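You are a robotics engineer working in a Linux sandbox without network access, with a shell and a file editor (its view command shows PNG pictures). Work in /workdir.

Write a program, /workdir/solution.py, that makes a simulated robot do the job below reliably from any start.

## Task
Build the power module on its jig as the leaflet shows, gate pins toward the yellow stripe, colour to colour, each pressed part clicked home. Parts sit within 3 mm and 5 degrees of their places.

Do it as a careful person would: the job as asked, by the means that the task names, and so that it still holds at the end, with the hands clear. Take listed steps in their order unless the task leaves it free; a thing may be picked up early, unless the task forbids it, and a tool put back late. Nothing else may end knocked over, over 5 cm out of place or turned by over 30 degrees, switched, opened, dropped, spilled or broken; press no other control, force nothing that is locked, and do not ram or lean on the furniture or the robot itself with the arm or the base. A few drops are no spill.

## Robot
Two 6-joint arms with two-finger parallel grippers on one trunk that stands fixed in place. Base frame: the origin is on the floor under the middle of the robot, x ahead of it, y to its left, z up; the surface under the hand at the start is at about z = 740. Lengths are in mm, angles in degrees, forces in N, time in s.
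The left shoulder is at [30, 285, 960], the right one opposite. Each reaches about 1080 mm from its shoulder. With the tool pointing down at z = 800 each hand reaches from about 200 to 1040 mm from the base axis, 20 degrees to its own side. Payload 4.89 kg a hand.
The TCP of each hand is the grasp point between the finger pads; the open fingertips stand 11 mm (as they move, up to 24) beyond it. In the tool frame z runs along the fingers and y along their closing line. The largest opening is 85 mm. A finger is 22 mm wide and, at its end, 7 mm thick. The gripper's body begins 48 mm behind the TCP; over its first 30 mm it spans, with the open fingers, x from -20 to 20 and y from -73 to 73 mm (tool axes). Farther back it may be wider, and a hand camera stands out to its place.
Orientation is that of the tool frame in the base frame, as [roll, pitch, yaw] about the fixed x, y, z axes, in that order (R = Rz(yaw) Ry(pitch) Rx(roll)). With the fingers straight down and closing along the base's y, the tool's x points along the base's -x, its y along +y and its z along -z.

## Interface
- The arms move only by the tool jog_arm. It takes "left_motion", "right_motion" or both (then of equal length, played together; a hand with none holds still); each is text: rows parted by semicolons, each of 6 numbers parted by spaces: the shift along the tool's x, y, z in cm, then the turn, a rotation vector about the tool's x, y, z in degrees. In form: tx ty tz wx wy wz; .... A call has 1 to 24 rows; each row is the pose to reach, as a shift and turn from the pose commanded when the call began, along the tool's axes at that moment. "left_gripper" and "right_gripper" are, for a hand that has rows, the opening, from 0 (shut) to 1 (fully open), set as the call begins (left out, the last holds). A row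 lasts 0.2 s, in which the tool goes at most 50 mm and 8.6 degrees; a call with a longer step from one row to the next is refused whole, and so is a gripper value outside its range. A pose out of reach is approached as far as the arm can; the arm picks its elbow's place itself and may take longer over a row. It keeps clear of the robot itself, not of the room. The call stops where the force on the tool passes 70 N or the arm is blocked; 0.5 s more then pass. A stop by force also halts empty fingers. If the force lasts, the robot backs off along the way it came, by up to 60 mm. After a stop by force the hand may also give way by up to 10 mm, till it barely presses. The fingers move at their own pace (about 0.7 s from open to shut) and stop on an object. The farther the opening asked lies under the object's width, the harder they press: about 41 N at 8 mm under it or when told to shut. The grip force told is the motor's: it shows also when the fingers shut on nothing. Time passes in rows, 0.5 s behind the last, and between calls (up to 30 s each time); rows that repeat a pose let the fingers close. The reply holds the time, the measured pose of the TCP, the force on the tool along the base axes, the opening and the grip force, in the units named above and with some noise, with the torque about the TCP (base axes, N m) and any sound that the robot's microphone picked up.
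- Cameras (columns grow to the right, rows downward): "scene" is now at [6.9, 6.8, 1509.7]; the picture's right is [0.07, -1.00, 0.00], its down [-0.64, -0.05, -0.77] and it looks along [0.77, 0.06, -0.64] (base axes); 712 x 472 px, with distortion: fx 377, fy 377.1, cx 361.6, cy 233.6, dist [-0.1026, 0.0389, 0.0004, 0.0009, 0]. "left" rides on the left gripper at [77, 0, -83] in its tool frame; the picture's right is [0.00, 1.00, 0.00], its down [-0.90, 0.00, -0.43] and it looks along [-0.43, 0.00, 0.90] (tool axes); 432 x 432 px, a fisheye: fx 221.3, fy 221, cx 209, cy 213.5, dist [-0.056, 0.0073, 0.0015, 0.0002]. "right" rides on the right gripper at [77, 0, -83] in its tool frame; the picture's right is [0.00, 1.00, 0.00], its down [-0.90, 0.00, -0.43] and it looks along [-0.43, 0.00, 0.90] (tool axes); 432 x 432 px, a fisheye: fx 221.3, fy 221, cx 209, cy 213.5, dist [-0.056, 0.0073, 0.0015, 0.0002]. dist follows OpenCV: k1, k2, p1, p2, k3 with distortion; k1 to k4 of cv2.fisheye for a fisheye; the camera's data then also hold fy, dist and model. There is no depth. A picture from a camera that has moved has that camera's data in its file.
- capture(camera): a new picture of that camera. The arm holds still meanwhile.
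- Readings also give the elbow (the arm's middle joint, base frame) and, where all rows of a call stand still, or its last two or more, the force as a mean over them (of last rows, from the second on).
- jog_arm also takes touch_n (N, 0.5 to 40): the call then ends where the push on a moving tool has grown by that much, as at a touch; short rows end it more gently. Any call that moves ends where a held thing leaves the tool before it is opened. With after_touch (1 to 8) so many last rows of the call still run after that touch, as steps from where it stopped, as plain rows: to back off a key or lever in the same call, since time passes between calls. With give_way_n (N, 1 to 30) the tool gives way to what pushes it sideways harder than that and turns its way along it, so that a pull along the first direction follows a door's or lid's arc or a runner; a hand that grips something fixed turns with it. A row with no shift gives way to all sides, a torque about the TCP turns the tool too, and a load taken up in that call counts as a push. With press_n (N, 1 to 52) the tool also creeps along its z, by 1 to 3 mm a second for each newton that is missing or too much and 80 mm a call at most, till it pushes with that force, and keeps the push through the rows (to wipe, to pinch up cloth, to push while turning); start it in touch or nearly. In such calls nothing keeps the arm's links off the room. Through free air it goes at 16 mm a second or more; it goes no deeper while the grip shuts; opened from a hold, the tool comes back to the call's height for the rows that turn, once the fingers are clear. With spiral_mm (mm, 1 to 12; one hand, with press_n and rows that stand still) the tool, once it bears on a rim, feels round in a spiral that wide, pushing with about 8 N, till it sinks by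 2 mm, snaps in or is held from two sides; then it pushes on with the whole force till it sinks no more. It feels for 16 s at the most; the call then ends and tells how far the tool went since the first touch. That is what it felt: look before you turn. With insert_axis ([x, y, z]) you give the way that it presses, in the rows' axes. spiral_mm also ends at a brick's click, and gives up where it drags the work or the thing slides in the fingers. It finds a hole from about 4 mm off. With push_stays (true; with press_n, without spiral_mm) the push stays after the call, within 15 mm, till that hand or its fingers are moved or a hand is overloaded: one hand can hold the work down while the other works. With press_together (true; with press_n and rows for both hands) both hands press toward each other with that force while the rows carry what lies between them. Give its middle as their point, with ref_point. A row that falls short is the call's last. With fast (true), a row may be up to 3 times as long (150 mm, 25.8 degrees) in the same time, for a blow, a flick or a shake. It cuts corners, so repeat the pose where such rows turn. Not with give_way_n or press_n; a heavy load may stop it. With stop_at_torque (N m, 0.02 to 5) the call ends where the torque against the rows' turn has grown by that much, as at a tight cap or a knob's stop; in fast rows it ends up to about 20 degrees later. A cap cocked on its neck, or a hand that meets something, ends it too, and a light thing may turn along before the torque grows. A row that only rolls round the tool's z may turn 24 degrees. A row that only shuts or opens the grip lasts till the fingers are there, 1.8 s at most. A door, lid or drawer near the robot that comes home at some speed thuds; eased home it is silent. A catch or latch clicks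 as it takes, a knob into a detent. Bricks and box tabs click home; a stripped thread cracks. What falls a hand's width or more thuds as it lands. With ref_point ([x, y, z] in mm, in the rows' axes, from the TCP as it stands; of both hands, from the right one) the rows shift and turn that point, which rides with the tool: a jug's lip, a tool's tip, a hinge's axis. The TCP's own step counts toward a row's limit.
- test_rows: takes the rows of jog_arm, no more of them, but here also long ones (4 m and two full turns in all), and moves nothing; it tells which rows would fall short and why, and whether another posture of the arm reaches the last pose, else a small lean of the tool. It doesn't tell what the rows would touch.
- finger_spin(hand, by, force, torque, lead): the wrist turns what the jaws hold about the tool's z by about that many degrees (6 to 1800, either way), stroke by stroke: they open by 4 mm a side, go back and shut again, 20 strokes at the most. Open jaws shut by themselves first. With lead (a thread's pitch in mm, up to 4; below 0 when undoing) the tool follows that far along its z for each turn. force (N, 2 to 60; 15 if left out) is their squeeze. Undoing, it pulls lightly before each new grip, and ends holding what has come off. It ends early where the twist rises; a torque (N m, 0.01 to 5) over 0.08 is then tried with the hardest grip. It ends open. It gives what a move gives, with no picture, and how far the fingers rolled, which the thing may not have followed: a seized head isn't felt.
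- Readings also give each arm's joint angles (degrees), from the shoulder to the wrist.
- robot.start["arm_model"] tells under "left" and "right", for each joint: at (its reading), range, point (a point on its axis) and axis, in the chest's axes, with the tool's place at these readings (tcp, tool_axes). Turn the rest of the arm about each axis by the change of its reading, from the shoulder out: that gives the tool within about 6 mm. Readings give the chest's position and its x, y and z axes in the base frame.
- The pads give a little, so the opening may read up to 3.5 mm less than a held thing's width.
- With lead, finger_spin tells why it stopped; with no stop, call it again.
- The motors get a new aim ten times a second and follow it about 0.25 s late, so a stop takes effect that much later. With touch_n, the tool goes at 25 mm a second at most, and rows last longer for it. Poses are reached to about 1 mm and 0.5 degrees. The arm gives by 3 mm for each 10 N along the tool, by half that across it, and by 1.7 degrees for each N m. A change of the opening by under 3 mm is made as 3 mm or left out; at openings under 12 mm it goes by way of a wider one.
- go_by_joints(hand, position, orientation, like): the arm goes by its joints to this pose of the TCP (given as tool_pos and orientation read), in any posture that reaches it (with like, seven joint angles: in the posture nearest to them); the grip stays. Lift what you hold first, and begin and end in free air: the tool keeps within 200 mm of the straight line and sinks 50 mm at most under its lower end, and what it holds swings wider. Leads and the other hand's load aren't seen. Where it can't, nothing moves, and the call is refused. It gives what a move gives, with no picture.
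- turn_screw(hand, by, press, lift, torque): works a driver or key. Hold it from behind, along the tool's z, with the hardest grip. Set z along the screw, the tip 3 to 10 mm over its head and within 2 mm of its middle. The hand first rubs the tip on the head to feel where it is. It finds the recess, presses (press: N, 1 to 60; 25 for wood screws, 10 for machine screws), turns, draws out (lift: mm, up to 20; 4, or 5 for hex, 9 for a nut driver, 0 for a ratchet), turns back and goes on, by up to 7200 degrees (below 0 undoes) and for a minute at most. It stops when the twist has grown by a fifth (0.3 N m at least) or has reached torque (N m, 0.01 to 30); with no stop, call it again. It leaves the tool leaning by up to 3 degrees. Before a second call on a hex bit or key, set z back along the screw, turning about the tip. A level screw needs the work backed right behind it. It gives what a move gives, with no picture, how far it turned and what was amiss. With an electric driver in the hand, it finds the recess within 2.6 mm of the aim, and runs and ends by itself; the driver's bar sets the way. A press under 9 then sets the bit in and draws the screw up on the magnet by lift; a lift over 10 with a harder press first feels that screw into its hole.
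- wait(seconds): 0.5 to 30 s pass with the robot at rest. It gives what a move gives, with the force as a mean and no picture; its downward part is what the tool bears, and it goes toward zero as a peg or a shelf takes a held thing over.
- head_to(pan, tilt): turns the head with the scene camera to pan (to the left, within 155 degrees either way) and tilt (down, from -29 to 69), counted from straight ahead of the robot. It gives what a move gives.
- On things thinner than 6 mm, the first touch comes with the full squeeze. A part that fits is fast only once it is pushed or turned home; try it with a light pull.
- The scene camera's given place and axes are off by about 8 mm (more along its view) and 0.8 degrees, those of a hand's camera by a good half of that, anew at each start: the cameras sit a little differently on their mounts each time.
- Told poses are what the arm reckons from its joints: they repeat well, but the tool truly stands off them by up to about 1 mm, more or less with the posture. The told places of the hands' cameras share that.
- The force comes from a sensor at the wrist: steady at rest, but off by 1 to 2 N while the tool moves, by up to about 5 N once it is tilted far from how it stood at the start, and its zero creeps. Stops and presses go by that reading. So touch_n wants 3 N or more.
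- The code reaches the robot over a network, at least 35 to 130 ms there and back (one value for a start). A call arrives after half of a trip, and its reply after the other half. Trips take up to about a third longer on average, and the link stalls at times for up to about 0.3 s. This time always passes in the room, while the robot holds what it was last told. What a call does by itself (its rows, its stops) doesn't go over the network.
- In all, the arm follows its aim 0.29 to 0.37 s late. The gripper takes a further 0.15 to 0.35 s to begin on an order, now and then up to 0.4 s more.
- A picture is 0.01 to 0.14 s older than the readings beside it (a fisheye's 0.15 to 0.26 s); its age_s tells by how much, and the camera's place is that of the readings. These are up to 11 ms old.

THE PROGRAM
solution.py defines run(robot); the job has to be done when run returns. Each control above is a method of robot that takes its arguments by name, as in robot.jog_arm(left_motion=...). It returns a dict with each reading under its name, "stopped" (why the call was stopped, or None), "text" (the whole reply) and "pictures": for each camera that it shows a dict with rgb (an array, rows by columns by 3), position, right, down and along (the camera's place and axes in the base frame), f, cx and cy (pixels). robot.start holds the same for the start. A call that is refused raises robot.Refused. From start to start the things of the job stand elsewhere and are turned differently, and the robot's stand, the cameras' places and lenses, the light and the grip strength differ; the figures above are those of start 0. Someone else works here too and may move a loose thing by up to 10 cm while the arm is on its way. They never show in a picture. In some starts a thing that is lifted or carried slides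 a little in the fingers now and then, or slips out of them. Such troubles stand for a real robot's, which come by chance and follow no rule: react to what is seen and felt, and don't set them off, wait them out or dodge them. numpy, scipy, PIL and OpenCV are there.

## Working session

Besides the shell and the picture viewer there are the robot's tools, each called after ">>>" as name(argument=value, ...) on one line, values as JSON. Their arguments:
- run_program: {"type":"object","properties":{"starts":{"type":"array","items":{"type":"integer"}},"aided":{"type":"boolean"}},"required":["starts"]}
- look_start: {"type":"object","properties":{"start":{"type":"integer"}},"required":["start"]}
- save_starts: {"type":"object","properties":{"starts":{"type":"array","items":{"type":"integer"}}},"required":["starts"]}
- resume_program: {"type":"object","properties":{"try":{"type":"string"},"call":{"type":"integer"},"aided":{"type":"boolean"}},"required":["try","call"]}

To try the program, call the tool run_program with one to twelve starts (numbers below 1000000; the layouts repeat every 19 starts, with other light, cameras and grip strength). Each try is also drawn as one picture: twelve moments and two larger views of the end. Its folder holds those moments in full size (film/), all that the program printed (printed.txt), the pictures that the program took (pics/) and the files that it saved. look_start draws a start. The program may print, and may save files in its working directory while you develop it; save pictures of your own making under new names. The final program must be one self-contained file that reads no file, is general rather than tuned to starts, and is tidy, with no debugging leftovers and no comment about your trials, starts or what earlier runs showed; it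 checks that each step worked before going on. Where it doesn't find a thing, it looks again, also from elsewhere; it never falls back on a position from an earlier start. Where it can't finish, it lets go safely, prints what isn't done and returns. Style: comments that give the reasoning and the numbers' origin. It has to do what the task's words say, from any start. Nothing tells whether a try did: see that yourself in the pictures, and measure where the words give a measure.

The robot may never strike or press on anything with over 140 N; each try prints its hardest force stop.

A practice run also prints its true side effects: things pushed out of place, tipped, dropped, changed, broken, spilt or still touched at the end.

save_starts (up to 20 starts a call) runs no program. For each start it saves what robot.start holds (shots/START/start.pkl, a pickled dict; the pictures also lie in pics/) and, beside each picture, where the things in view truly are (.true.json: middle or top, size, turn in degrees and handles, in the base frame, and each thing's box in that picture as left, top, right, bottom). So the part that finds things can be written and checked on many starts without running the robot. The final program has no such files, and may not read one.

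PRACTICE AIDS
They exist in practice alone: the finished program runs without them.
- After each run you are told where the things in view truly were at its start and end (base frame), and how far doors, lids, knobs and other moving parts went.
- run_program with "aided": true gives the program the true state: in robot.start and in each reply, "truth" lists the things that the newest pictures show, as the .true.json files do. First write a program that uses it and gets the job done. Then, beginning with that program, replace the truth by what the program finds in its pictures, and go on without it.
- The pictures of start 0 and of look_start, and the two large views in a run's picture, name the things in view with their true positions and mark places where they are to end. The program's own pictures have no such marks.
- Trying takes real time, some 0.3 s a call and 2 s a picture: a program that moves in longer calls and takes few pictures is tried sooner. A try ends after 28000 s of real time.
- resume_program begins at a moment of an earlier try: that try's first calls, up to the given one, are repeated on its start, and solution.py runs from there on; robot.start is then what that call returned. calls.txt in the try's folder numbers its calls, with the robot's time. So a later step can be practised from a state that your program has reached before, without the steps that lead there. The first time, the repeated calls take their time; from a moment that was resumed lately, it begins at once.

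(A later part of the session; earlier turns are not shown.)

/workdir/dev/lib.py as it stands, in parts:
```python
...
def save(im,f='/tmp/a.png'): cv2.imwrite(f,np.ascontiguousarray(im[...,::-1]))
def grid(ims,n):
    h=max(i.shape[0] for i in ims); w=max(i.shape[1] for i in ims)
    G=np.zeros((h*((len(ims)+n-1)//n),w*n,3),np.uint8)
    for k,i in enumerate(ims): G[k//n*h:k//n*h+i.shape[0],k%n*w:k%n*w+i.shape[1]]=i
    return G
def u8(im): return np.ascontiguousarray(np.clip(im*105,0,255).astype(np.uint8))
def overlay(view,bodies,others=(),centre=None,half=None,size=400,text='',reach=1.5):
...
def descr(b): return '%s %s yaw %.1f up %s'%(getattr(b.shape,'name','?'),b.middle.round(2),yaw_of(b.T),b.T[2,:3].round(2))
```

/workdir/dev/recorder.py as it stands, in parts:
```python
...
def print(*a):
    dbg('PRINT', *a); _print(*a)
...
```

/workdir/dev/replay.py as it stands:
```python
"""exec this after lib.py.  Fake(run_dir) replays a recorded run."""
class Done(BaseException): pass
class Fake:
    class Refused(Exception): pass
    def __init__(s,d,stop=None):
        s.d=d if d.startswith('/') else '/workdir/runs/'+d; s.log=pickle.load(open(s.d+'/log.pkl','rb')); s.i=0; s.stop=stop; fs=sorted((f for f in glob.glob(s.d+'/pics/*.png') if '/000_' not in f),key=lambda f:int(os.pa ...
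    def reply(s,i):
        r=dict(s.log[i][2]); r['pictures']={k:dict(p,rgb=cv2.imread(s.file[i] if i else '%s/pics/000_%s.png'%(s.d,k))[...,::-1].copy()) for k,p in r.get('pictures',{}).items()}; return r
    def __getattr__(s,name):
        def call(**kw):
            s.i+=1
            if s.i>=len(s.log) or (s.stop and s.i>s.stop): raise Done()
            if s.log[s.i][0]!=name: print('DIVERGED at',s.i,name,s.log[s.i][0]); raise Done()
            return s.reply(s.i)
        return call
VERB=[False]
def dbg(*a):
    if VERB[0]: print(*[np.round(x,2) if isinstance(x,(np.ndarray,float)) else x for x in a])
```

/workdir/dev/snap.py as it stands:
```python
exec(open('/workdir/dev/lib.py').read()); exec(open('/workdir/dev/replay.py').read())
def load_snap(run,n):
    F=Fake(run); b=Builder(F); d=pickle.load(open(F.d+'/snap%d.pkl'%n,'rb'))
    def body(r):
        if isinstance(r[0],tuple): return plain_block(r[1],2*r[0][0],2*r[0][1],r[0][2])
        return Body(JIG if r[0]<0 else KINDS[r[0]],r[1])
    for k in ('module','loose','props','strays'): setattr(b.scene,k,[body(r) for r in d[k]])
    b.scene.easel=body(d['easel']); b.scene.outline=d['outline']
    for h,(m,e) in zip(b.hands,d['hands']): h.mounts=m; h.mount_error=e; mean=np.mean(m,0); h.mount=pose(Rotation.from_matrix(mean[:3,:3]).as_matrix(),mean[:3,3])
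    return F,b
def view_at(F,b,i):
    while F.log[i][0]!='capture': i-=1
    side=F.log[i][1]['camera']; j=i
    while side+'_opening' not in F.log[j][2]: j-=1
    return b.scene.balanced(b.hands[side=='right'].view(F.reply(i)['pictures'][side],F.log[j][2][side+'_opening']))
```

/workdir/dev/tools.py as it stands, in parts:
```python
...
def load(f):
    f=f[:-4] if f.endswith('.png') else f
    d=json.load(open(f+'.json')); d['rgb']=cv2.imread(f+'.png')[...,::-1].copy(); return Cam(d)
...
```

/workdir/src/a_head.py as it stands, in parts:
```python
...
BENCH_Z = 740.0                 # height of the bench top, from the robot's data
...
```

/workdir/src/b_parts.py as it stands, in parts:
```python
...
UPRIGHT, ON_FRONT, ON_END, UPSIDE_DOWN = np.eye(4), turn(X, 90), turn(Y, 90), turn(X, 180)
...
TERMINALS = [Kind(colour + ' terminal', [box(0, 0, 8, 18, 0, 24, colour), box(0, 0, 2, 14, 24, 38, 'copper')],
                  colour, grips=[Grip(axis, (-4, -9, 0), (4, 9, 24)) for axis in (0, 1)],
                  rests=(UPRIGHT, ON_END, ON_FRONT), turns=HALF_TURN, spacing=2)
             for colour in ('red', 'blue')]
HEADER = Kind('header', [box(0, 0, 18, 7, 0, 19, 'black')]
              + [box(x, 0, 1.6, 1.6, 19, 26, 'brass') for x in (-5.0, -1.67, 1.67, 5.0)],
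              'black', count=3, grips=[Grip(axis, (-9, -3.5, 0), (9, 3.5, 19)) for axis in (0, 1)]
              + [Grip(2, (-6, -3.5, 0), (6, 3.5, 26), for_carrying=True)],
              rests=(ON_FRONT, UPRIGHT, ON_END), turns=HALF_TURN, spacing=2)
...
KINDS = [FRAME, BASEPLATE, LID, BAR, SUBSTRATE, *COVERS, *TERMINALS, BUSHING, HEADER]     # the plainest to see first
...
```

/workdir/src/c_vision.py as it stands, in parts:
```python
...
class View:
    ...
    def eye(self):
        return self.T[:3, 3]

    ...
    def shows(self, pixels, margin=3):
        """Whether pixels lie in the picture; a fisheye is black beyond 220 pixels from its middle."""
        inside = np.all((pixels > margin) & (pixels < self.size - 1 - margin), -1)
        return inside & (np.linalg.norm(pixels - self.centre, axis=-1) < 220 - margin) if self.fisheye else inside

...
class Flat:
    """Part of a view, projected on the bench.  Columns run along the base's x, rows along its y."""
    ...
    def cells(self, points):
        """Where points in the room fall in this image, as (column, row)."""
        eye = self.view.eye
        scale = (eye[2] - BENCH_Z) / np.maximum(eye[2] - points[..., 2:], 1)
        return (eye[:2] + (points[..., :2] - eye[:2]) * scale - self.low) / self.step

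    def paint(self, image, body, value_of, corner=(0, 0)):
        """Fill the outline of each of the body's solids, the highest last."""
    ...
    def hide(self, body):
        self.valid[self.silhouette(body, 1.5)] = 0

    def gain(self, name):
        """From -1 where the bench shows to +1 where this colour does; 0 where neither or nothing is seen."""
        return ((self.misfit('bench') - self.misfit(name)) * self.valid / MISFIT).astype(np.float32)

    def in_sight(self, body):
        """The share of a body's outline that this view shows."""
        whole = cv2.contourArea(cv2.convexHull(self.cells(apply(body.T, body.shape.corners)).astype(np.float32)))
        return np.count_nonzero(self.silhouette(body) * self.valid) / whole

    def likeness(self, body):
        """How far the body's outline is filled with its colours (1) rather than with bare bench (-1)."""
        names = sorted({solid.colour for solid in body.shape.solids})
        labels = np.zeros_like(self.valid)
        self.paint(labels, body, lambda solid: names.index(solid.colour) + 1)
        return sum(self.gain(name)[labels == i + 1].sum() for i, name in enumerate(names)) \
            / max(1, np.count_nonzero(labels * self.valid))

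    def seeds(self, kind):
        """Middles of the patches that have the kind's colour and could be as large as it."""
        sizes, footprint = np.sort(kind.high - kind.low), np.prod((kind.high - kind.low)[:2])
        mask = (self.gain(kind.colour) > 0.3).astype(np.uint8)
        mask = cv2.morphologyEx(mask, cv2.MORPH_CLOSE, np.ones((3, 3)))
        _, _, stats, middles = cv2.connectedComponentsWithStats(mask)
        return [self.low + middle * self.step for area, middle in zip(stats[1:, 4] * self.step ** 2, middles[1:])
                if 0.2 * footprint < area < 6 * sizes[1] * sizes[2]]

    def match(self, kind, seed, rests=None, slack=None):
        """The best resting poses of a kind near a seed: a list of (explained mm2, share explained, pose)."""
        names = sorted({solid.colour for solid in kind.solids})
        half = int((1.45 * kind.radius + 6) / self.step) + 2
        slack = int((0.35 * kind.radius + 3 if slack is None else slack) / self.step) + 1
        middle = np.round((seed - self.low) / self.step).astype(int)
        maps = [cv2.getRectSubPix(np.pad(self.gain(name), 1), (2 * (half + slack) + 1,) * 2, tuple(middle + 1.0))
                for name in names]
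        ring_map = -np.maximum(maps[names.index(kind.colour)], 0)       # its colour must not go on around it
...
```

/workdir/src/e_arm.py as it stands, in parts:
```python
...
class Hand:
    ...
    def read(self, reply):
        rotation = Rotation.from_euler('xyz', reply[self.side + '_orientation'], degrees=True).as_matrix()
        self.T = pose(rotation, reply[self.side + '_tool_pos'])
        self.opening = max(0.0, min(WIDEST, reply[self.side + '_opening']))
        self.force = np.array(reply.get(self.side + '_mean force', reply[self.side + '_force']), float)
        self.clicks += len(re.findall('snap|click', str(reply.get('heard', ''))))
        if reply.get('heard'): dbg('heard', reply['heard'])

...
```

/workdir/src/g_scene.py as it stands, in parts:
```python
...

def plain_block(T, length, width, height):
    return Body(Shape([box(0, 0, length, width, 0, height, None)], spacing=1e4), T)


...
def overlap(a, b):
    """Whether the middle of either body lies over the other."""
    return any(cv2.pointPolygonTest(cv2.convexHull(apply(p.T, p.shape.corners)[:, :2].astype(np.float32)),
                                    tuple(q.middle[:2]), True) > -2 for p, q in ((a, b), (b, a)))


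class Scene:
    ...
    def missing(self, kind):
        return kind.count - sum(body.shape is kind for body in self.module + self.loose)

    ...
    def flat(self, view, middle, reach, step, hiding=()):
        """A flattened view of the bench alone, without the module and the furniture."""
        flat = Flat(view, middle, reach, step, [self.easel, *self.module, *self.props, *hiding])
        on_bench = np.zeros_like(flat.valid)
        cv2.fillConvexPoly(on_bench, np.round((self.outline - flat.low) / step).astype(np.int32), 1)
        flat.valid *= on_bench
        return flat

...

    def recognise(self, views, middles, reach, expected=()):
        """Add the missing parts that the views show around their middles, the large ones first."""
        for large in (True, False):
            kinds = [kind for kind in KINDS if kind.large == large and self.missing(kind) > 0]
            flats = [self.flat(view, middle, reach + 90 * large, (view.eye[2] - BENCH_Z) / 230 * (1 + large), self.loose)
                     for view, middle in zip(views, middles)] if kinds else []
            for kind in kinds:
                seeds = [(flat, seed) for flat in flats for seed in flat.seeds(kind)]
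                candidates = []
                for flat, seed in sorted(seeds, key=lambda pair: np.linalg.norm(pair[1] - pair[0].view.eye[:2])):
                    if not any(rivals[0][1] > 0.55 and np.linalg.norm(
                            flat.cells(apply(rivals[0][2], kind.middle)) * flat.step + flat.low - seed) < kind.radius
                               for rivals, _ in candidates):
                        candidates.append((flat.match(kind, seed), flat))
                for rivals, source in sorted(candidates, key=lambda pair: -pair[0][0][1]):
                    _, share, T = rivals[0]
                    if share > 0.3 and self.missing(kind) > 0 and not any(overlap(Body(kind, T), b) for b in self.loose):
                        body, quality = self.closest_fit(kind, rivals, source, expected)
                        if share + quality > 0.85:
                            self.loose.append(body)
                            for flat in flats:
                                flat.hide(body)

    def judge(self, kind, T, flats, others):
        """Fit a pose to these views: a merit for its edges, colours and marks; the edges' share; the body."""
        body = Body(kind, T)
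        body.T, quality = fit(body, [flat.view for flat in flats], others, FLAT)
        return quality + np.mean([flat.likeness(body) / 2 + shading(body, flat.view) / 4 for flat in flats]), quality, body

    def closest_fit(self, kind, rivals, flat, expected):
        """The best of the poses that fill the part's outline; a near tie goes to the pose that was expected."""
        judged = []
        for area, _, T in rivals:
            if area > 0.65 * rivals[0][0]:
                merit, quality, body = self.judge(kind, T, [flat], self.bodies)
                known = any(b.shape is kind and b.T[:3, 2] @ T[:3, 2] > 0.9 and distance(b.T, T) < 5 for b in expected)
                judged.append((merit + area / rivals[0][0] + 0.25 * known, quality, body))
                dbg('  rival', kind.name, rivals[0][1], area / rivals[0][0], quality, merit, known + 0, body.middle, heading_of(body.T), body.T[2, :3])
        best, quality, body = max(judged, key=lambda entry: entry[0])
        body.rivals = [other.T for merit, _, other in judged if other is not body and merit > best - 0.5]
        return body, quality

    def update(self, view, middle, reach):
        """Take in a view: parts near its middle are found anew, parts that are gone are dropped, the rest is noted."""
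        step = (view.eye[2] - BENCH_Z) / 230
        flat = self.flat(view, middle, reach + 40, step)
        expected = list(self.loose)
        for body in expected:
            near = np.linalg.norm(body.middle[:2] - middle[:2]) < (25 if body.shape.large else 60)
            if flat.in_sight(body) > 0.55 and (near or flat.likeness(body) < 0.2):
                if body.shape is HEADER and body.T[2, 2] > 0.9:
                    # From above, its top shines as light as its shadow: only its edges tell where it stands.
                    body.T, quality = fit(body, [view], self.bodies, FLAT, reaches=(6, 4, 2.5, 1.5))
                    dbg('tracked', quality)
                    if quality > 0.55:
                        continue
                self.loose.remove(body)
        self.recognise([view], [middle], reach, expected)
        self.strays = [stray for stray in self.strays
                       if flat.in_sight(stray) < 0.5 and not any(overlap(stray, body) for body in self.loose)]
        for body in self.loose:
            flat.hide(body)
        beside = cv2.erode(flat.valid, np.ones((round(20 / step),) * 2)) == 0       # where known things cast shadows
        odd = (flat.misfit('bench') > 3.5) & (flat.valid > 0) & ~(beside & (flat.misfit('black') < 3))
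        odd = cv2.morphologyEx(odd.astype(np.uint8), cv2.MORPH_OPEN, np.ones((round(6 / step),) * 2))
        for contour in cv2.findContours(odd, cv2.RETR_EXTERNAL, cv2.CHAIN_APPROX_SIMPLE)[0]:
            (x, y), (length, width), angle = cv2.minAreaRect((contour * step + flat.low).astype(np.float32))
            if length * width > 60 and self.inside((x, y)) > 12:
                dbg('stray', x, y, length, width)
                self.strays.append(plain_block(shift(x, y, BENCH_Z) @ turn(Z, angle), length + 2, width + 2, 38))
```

View /tmp/a.png

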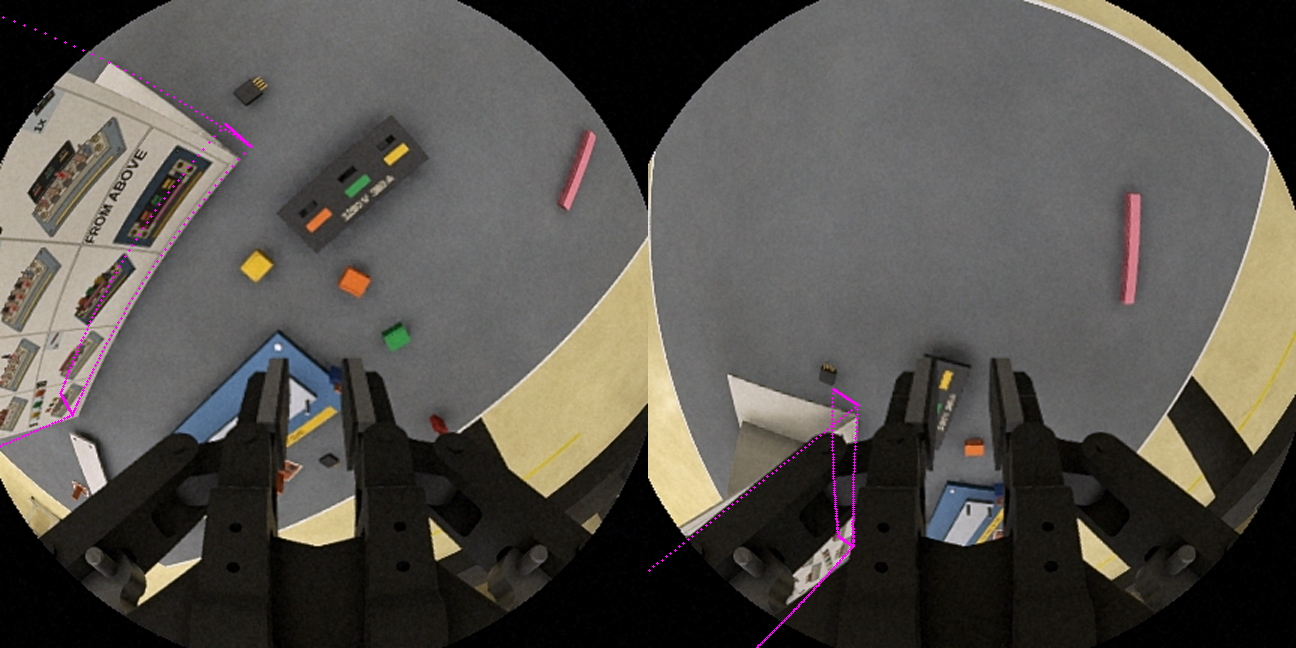

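```bash
cd /workdir; cp -r src /tmp/src_016; python - <<'E'
import re
p='src/g_scene.py'; s=open(p).read()
a=s.index('    def recognise('); b=s.index('    def judge(')
s=s[:a]+'''    def recognise(self, views, middles, reach, expected=()):
        """Add the missing parts that the views show around their middles, the large ones first."""
        for large in (True, False):
            kinds = [kind for kind in KINDS if kind.large == large and self.missing(kind) > 0]
            hiding = self.loose + ([] if large else self.props)     # a flat part may have fallen back on its block
            flats = [self.flat(view, middle, reach + 90 * large, (view.eye[2] - BENCH_Z) / 230 * (1 + large), hiding)
                     for view, middle in zip(views, middles)] if kinds else []
            for kind in kinds:
                seeds = [(flat, seed) for flat in flats for seed in flat.seeds(kind)]
                found = []
                for flat, seed in sorted(seeds, key=lambda pair: np.linalg.norm(pair[1] - pair[0].view.eye[:2])):
                    settled = [flat.cells(body.middle) * flat.step + flat.low for merit, body in found if merit > CERTAIN]
                    if len(settled) < self.missing(kind) and all(math.dist(place, seed) > kind.radius for place in settled):
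                        rivals = flat.match(kind, seed)
                        if rivals[0][1] > 0.25:
                            found.append(self.closest_fit(kind, rivals, flat, expected))
                for merit, body in sorted(found, key=lambda entry: -entry[0]):
                    dbg('  found', kind.name, merit, self.missing(kind), any(overlap(body, b) for b in self.loose), body.middle)
                    if merit > LIKELY and self.missing(kind) > 0 and not any(overlap(body, b) for b in self.loose):
                        self.add(body)
                        for flat in flats:
                            flat.hide(body)

    def add(self, part):
        self.loose.append(part)
        self.props = [prop for prop in self.props if not (part.shape.large and overlap(prop, part))]

'''+s[b:]
s=s.replace('''        """A flattened view of the bench alone, without the module and the furniture."""
        flat = Flat(view, middle, reach, step, [self.easel, *self.module, *self.props, *hiding])''','''        """A flattened view of the bench alone, without the module and the furniture."""
        flat = Flat(view, middle, reach, step, [self.easel, *self.module, *hiding])''')
s=s.replace("flat = self.flat(view, middle, reach + 40, step)\n","flat = self.flat(view, middle, reach + 40, step)\n")
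s=s.replace('''        for body in self.loose:
            flat.hide(body)
        beside''','''        for body in self.loose + self.props:
            flat.hide(body)
        beside''')
s=s.replace('''judged.append((merit + area / rivals[0][0] + 0.25 * known, quality, body))''','''judged.append((merit + area / rivals[0][0] + 0.25 * known, merit, body))''')
s=s.replace('''        best, quality, body = max(judged, key=lambda entry: entry[0])
        body.rivals = [other.T for merit, _, other in judged if other is not body and merit > best - 0.5]
        return body, quality''','''        best, merit, body = max(judged, key=lambda entry: entry[0])
        body.rivals = [other.T for score, _, other in judged if other is not body and score > best - 0.5]
        return merit, body''')
s=s.replace('''def plain_block(''','''CERTAIN, LIKELY = 1.1, 0.6


def plain_block(''',1)
open(p,'w').write(s)
p='src/c_vision.py'; s=open(p).read()
old=s[s.index("        mask = cv2.morphologyEx(mask, cv2.MORPH_CLOSE"):s.index("    def match(self")]
new='''        mask = cv2.morphologyEx(mask, cv2.MORPH_CLOSE, np.ones((3, 3)))
        seeds = []
        for width in (7, 1):        # first without the thin shadows that may join a dark part to its neighbours
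            cores = cv2.morphologyEx(mask, cv2.MORPH_OPEN, np.ones((math.ceil(width / self.step) | 1,) * 2))
            _, _, stats, middles = cv2.connectedComponentsWithStats(cores)
            seeds += [place for area, place in zip(stats[1:, 4] * self.step ** 2, self.low + middles[1:] * self.step)
                      if 0.2 * footprint < area < 6 * sizes[1] * sizes[2] and all(math.dist(place, s) > 4 for s in seeds)]
        return seeds

'''
s=s.replace(old,new); open(p,'w').write(s)
E
cat > /tmp/r1.py <<'E'
exec(open('/workdir/dev/snap.py').read())
for run in sys.argv[1:]:
    F,b=load_snap(run,0); sc=b.scene; old=sc.loose; sc.loose=[]
    caps=[i for i,l in enumerate(F.log) if l[0]=='capture'][:10]
    views=[view_at(F,b,i) for i in caps]; out=[]
    def dbg(*a):
        if a[0]=='  found': out.append(a[1:])
    t=time.process_time(); sc.recognise(views,[v.eye for v in views],200)
    acc=[o for o in out if o[1]>LIKELY and o[2]>0 and not o[3]]; rej=[o for o in out if not o[3] and not any(o is a for a in acc)]
    new=[descr(x) for x in sc.loose if not any(o.shape is x.shape and np.linalg.norm(o.middle-x.middle)<4 for o in old)]
    print(run,'%.0fs'%(time.process_time()-t),'low',[(o[0],round(float(o[1]),2)) for o in sorted(acc,key=lambda o:o[1])[:3]],'rej',[(o[0],round(float(o[1]),2)) for o in sorted(rej,key=lambda o:-o[1])[:2]],'miss',[k.name for k in KINDS if sc.missing(k)],new)
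E
(python /tmp/r1.py 016_start{7,9,10,11,12,14,15} > /tmp/o1 2>&1 & python /tmp/r1.py 016_start{16,18,19,20,22} 015_start{2,4} > /tmp/o2 2>&1; wait; cat /tmp/o1 /tmp/o2)
```

```text
016_start7 12s low [('green cover', 1.09), ('header', 1.18), ('blue terminal', 1.18)] rej [('yellow cover', 0.95), ('orange cover', 0.88)] miss [] []
016_start9 11s low [('header', 1.16), ('lid', 1.26), ('red terminal', 1.28)] rej [('header', 0.99), ('bushing', 0.73)] miss [] []
016_start10 9s low [('lid', 1.12), ('blue terminal', 1.14), ('substrate', 1.21)] rej [('yellow cover', 1.01), ('yellow cover', 0.99)] miss [] []
016_start11 11s low [('blue terminal', 0.83), ('header', 1.05), ('lid', 1.21)] rej [('yellow cover', 0.83), ('bushing', 0.74)] miss [] ['blue terminal [ 760.01 -182.79  759.  ] yaw 81.6 up [0. 0. 1.]']
016_start12 15s low [('header', 1.23), ('blue terminal', 1.23), ('lid', 1.25)] rej [('yellow cover', 1.01), ('yellow cover', 0.93)] miss [] ['header [665.62 -29.48 743.5 ] yaw 103.3 up [0. 1. 0.]']
016_start14 11s low [('header', 1.11), ('lid', 1.26), ('green cover', 1.29)] rej [('yellow cover', 0.67), ('yellow cover', 0.65)] miss [] []
016_start15 10s low [('lid', 1.2), ('yellow cover', 1.24), ('substrate', 1.29)] rej [('yellow cover', 0.94), ('yellow cover', 0.77)] miss ['header'] []
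016_start16 11s low [('blue terminal', 1.23), ('yellow cover', 1.25), ('green cover', 1.25)] rej [('yellow cover', 1.04), ('yellow cover', 0.7)] miss ['header'] []
016_start18 11s low [('baseplate', 1.23), ('substrate', 1.27), ('substrate', 1.28)] rej [('orange cover', 0.97), ('yellow cover', 0.96)] miss [] []
016_start19 11s low [('header', 0.68), ('substrate', 1.15), ('header', 1.24)] rej [('yellow cover', 0.94), ('yellow cover', 0.88)] miss [] ['header [785.85 145.85 749.  ] yaw -96.9 up [-1.  0.  0.]']
016_start20 11s low [('header', 1.05), ('lid', 1.15), ('red terminal', 1.15)] rej [('yellow cover', 0.97), ('yellow cover', 0.86)] miss [] []
016_start22 10s low [('bushing', 1.14), ('lid', 1.19), ('blue terminal', 1.2)] rej [('yellow cover', 0.78), ('bushing', 0.64)] miss [] []
015_start2 11s low [('bushing', 1.21), ('blue terminal', 1.25), ('lid', 1.26)] rej [('orange cover', 0.99), ('bushing', 0.57)] miss [] []
015_start4 10s low [('lid', 1.12), ('bushing', 1.22), ('yellow cover', 1.23)] rej [('yellow cover', 1.1), ('yellow cover', 0.97)] miss ['header'] []
```

```bash
cd /workdir; python - <<'E'
p='src/g_scene.py'; s=open(p).read()
a=s.index('    def recognise('); b=s.index('    def judge(')
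s=s[:a]+'''    def recognise(self, views, middles, reach, expected=()):
        """Add the missing parts that the views show around their middles: large before small, certain before likely."""
        for large in (True, False):
            kinds, doubtful = [kind for kind in KINDS if kind.large == large and self.missing(kind)], []
            hiding = self.loose + ([] if large else self.props)     # a flat part may have fallen back on its block
            flats = [self.flat(view, middle, reach + 90 * large, (view.eye[2] - BENCH_Z) / 230 * (1 + large), hiding)
                     for view, middle in zip(views, middles)] if kinds else []
            for kind in kinds:
                seeds = [(flat, seed) for flat in flats for seed in flat.seeds(kind)]
                for flat, seed in sorted(seeds, key=lambda pair: math.dist(pair[1], pair[0].view.eye[:2])):
                    rivals = flat.match(kind, seed) if self.missing(kind) and flat.shows(seed) else []
                    if rivals and rivals[0][1] > 0.25:
                        merit, body = self.closest_fit(kind, rivals, flat, expected)
                        if merit < CERTAIN:
                            doubtful.append((merit, body))
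                        else:
                            self.add(body, flats)
                            dbg('  found', kind.name, merit, body.middle)
            for merit, body in sorted(doubtful, key=lambda entry: -entry[0]):
                if merit > LIKELY:
                    n = len(self.loose)
                    self.add(body, flats)
                    dbg('  found' if len(self.loose) > n else '  dropped', body.shape.name, merit, body.middle)

    def add(self, part, flats=()):
        """Note a loose part, unless its place is taken or all of its kind are known."""
        if self.missing(part.shape) and not any(overlap(part, body) for body in self.loose):
            self.loose.append(part)
            self.props = [prop for prop in self.props if not (part.shape.large and overlap(prop, part))]
            for flat in flats:
                flat.hide(part)

'''+s[b:]
s=s.replace('CERTAIN, LIKELY = 1.1, 0.6','CERTAIN, LIKELY = 1.2, 0.75     # merits of a match: parts reach 1.1 to 1.5, a look-alike 1.1, a shadow 0.7')
open(p,'w').write(s)
p='src/c_vision.py'; s=open(p).read()
s=s.replace('''    def gain(self, name):''','''    def shows(self, place):
        column, row = np.round((place - self.low) / self.step).astype(int)
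        return self.valid[row, column] > 0

    def gain(self, name):''')
open(p,'w').write(s)
p='/tmp/r1.py'; s=open(p).read()
s=s.replace("if a[0]=='  found': out.append(a[1:])","if a[0] in('  found','  dropped'): out.append(a[1:]+(a[0],))")
s=s.replace("acc=[o for o in out if o[1]>LIKELY and o[2]>0 and not o[3]]; rej=[o for o in out if not o[3] and not any(o is a for a in acc)]","acc=[o for o in out if o[3]=='  found']; rej=[o for o in out if all(np.linalg.norm(o[2]-x.middle)>x.shape.radius for x in sc.loose)]")
open(p,'w').write(s)
E
(python /tmp/r1.py 016_start{7,9,10,11,12,14,15} > /tmp/o1 2>&1 & python /tmp/r1.py 016_start{16,18,19,20,22} 015_start{2,4} > /tmp/o2 2>&1; wait; cat /tmp/o1 /tmp/o2)
```

```text
016_start7 19s low [('green cover', 1.09), ('header', 1.18), ('header', 1.22)] rej [] miss [] []
016_start9 15s low [('header', 1.16), ('lid', 1.26), ('red terminal', 1.28)] rej [] miss [] []
016_start10 10s low [('blue terminal', 1.14), ('substrate', 1.21), ('lid', 1.24)] rej [] miss [] []
016_start11 17s low [('blue terminal', 0.83), ('header', 1.05), ('lid', 1.21)] rej [('header', 0.96)] miss [] ['blue terminal [ 760.01 -182.79  759.  ] yaw 81.6 up [0. 0. 1.]']
016_start12 15s low [('header', 1.23), ('blue terminal', 1.23), ('lid', 1.25)] rej [] miss [] ['header [665.62 -29.48 743.5 ] yaw 103.3 up [0. 1. 0.]']
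016_start14 13s low [('header', 1.22), ('lid', 1.26), ('green cover', 1.29)] rej [] miss [] []
016_start15 13s low [('lid', 1.2), ('header', 1.21), ('yellow cover', 1.24)] rej [('header', 1.0)] miss [] ['header [ 852.33 -163.66  743.5 ] yaw -169.6 up [0. 1. 0.]', 'header [742.71 -88.21 743.5 ] yaw -39.9 up [0. 1. 0.]']
016_start16 12s low [('blue terminal', 1.23), ('yellow cover', 1.25), ('green cover', 1.25)] rej [] miss [] []
016_start18 11s low [('baseplate', 1.23), ('substrate', 1.27), ('substrate', 1.28)] rej [] miss [] []
016_start19 19s low [('header', 1.02), ('substrate', 1.15), ('header', 1.24)] rej [('header', 0.8)] miss [] []
016_start20 18s low [('blue terminal', 1.17), ('lid', 1.22), ('header', 1.23)] rej [] miss [] []
016_start22 12s low [('bushing', 1.14), ('blue terminal', 1.2), ('header', 1.22)] rej [] miss [] []
015_start2 12s low [('bushing', 1.21), ('blue terminal', 1.25), ('lid', 1.26)] rej [] miss [] []
015_start4 18s low [('lid', 1.19), ('header', 1.22), ('bushing', 1.22)] rej [('header', 0.89)] miss [] []
```

```bash
cd /workdir; cat > /tmp/r2.py <<'E'
exec(open('/workdir/dev/snap.py').read())
ims=[]
for run in sys.argv[1:]:
    F,b=load_snap(run,0); sc=b.scene; old=sc.loose; sc.loose=[]
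    caps=[i for i,l in enumerate(F.log) if l[0]=='capture'][:10]
    views=[view_at(F,b,i) for i in caps]; out=[]
    cf=sc.closest_fit
    def wrap(kind,rivals,flat,exp):
        m,body=cf(kind,rivals,flat,exp)
        if m>.75 and (kind is HEADER and not any(o.shape is kind and np.linalg.norm(o.middle-body.middle)<9 for o in old) or kind is TERMINALS[1] and m<1):
            ims.append(overlay(flat.view,[body],sc.bodies,size=240,half=30,text='%s %.2f s%.2f v%.2f'%(run[-2:],m,rivals[0][1],flat.in_sight(body))))
        return m,body
    sc.closest_fit=wrap
    sc.recognise(views,[v.eye for v in views],200)
save(grid(ims,5))
E
python /tmp/r2.py 016_start{11,15,19} 015_start4
```

```text
(no output)
```

View /tmp/a.png

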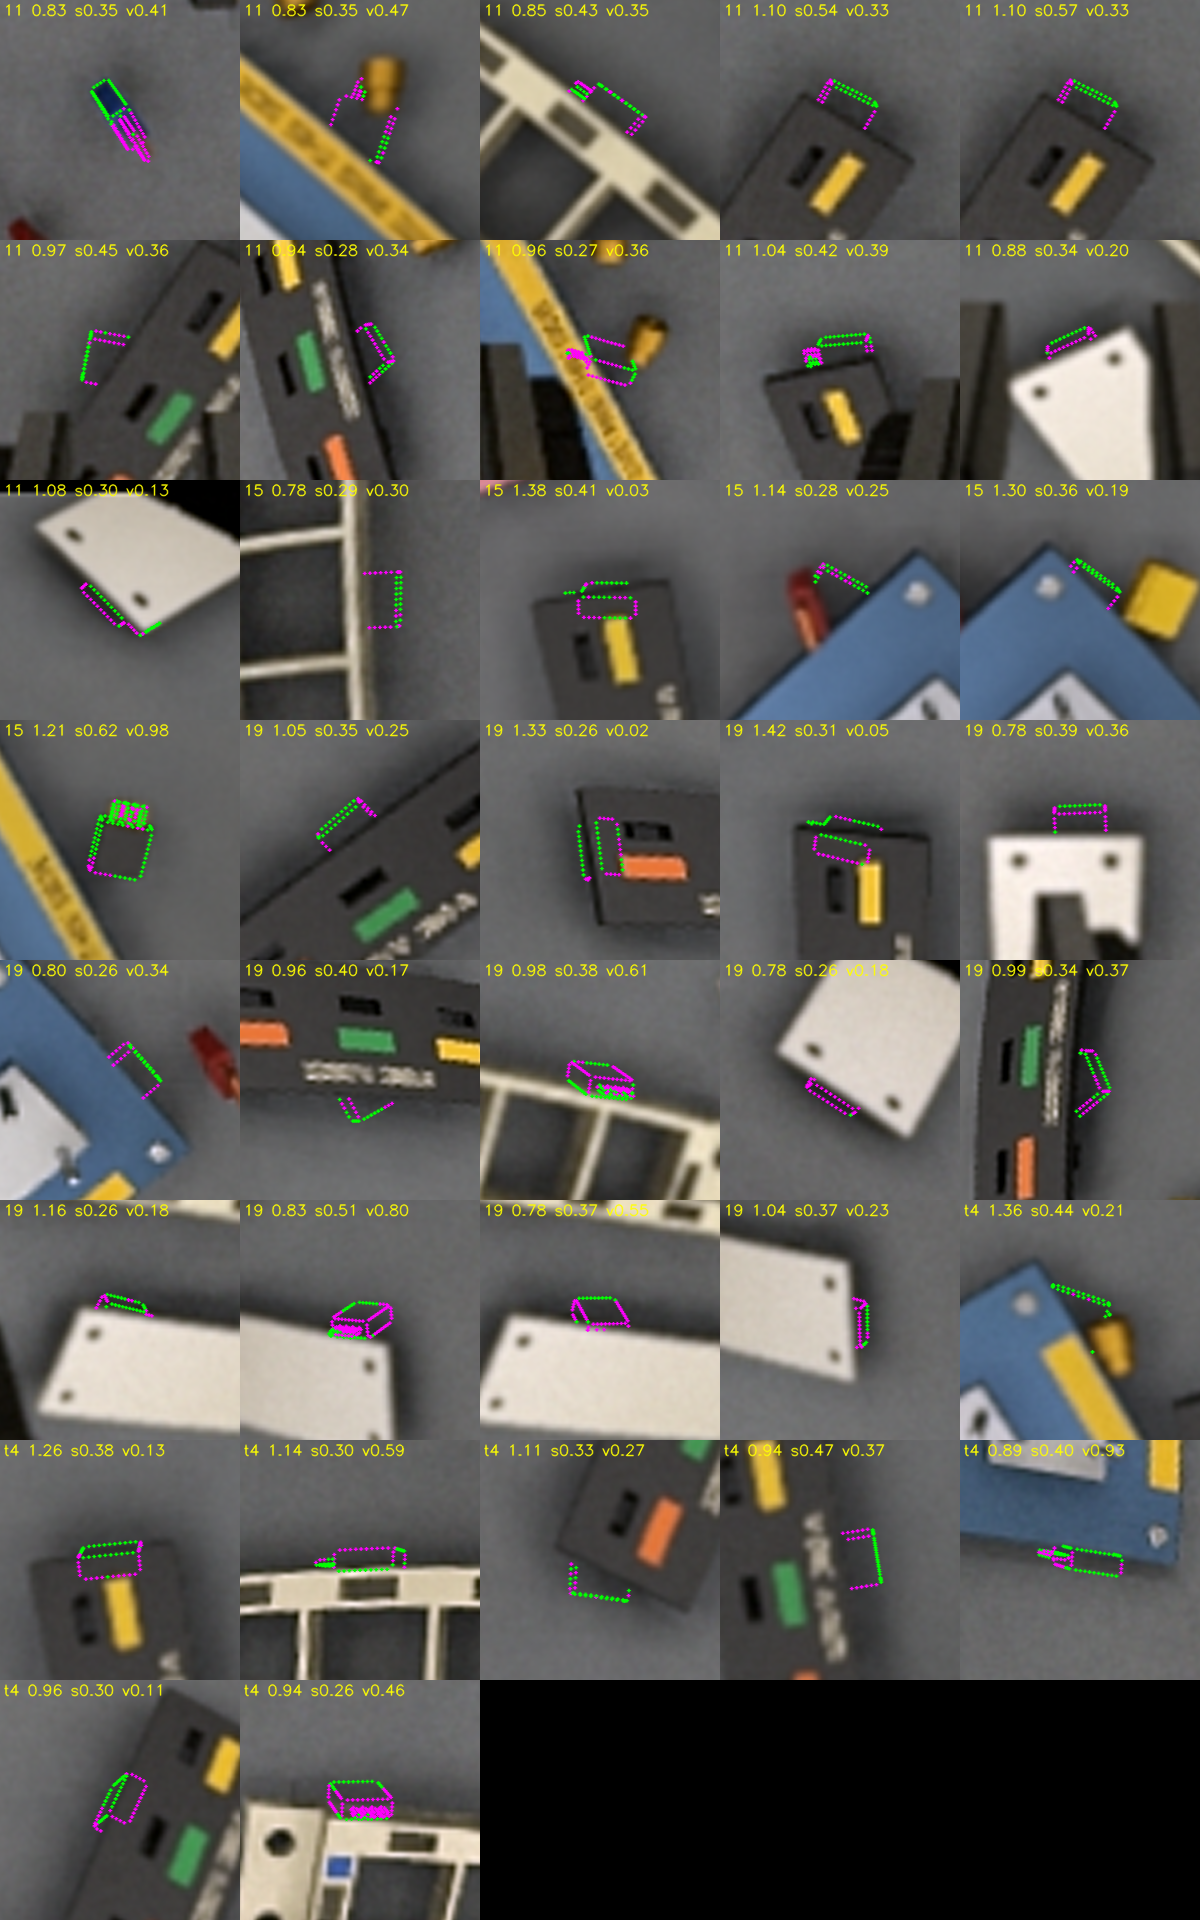

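```bash
cd /workdir; python - <<'E'
p='src/c_vision.py'; s=open(p).read()
old=s[s.index("    def likeness(self, body):"):s.index("    def seeds(self")]
new='''    def likeness(self, body, only=None):
        """How far the body's outline is filled with its colours, or with one of them (1), rather than bare bench (-1)."""
        names = sorted({solid.colour for solid in body.shape.solids})
        labels = np.zeros_like(self.valid)
        self.paint(labels, body, lambda solid: (names.index(solid.colour) + 1) * (only in (None, solid.colour)))
        return sum(self.gain(name)[labels == i + 1].sum() for i, name in enumerate(names)) \\
            / max(1, np.count_nonzero(labels * self.valid))

'''
s=s.replace(old,new); open(p,'w').write(s)
E
cat > /tmp/r3.py <<'E'
exec(open('/workdir/dev/snap.py').read())
tr,ph=[],[]
for run in sys.argv[1:]:
    F,b=load_snap(run,0); sc=b.scene; old=sc.loose; sc.loose=[]
    caps=[i for i,l in enumerate(F.log) if l[0]=='capture'][:10]
    views=[view_at(F,b,i) for i in caps]; out=[]
    cf=sc.closest_fit
    def wrap(kind,rivals,flat,exp):
        m,body=cf(kind,rivals,flat,exp)
        if kind is TERMINALS[1] and run[-2:]=='11': print(round(m,2),descr(body),[descr(o) for o in old if o.shape is kind],flat.view.eye.round())
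        if kind is HEADER and m>.6:
            (tr if any(o.shape is kind and np.linalg.norm(o.middle-body.middle)<4 for o in old) else ph).append(round(float(flat.likeness(body,'brass')),2))
        return m,body
    sc.closest_fit=wrap
    sc.recognise(views,[v.eye for v in views],200)
    # upright ones from close
    for l in open(F.d+'/dbg.txt'):
        if 'tracked' in l:
            i=int(l[1:].split()[0]); pl=[x for x in open(F.d+'/dbg.txt') if 'plan header stops 1' in x and int(x[1:].split()[0])<i][-1]
            xy=[float(v) for v in pl.split('[')[2].split(']')[0].split()][:2]; v=view_at(F,b,i); f=sc.flat(v,np.array(xy),40,(v.eye[2]-740)/230)
            r=f.match(HEADER,np.array(xy),[UPRIGHT]); m,body=cf(HEADER,r,f,()); print('up',round(m,2),round(f.likeness(body,'brass'),2),end='; ')
print('\ntrue',sorted(tr),'\nphantom',sorted(ph))
E
(python /tmp/r3.py 016_start{11,19,20} > /tmp/o1 2>&1 & python /tmp/r3.py 016_start{7,14,16} 015_start4 > /tmp/o2 2>&1; wait; cat /tmp/o1 /tmp/o2)
```

```text
0.54 blue terminal [ 761.38 -183.54  759.  ] yaw 87.8 up [0. 0. 1.] [] [ 734. -198. 1035.]
0.83 blue terminal [ 760.01 -182.79  759.  ] yaw 81.6 up [0. 0. 1.] [] [ 953. -200. 1035.]
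up 0.55 0.05; up 1.17 0.79; up 0.95 0.75; up 0.53 0.01; up 0.92 0.59; up 0.44 -0.0; up 0.42 0.0; 
true [0.28, 0.55, 0.57, 0.62, 0.7, 0.71, 0.72, 0.72, 0.78, 0.78] 
phantom [-0.6, -0.08, 0.0, 0.0, 0.0, 0.0, 0.0, 0.0, 0.0, 0.0, 0.0, 0.0, 0.0, 0.0, 0.0, 0.0, 0.0, 0.0, 0.0, 0.0, 0.0, 0.0, 0.0, 0.0, 0.0, 0.0, 0.0, 0.0, 0.0, 0.0, 0.0, 0.0, 0.0, 0.0, 0.0, 0.0, 0.0, 0.0, 0.0, 0.0, 0.04]
up 0.43 0.02; up 0.46 -0.02; up 1.33 0.75; up 0.42 0.17; up 0.37 -0.1; up 1.12 0.52; up 0.34 0.0; up 1.32 0.78; up 0.4 0.0; 
true [0.4, 0.47, 0.49, 0.5, 0.53, 0.55, 0.58, 0.68, 0.69, 0.69, 0.71, 0.73, 0.74, 0.77, 0.78, 0.8] 
phantom [-0.14, -0.14, -0.03, 0.0, 0.0, 0.0, 0.0, 0.0, 0.0, 0.0, 0.0, 0.0, 0.0, 0.0, 0.0, 0.0, 0.0, 0.0, 0.0, 0.0, 0.0, 0.0]
```

```bash
cd /workdir; cat > /tmp/r4.py <<'E'
exec(open('/workdir/dev/snap.py').read())
F,b=load_snap('016_start11',0); sc=b.scene; p=np.array([761,-183,750.]); ims=[]
print([descr(x) for x in sc.loose if np.linalg.norm(x.middle-p)<80])
for i in (18,20,3):
    v=view_at(F,b,i); f=sc.flat(v,p,50,1.25,sc.loose)
    ims+=[cv2.resize(x,(220,220),interpolation=cv2.INTER_CUBIC) for x in (u8(1.4*f.image*(0.6+0.4*f.valid[...,None])),np.dstack([np.uint8(127+f.gain('blue')*127)]*3))]
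save(grid(ims,6))
E
python /tmp/r4.py; grep -e 'blue t' runs/016_start11/dbg.txt | head -5 | cut -c1-150; grep -o '"name": "blue[^}]*' shots/11/pics/000_scene.true.json | head -2;python -c "
import json
print([t for t in json.load(open('/workdir/shots/11/pics/000_scene.true.json'))['things'] if 'blue' in t['name']])"
```

```text
['red terminal [ 735.32 -120.53  759.  ] yaw 88.3 up [0. 0. 1.]', 'header [ 768.79 -246.47  743.5 ] yaw -40.3 up [0. 1. 0.]', 'header [ 816.03 -232.46  743.5 ] yaw -142.9 up [0. 1. 0.]']
[56 101s]   rival blue terminal 0.38 1.0 0.36 0.54 0 [ 761.38 -183.54  759.  ] 87.79 [0. 0. 1.]
[56 101s]   rival blue terminal 0.35 1.0 0.38 0.83 0 [ 760.01 -182.79  759.  ] 81.73 [0. 0. 1.]
[56 101s]   rival blue terminal 0.35 0.75 0.4 0.86 0 [ 749.25 -182.86  749.  ] -91.82 [0. 1. 0.]
[56 101s]   rival blue terminal 0.35 0.65 0.28 0.34 0 [ 763.01 -181.63  749.  ] 107.08 [0. 1. 0.]
[56 101s] missing ['blue terminal']
"name": "blue supply terminal", "centre": [762.0, -184.0, 759.0], "size": [8.0, 18.0, 38.0], "yaw": -89.0, "tilt": 0, "foot_top_z": [740.0, 778.0], "box": [417, 228, 421, 242]
[{'name': 'blue supply terminal', 'centre': [762.0, -184.0, 759.0], 'size': [8.0, 18.0, 38.0], 'yaw': -89.0, 'tilt': 0, 'foot_top_z': [740.0, 778.0], 'box': [417, 228, 421, 242]}]
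```

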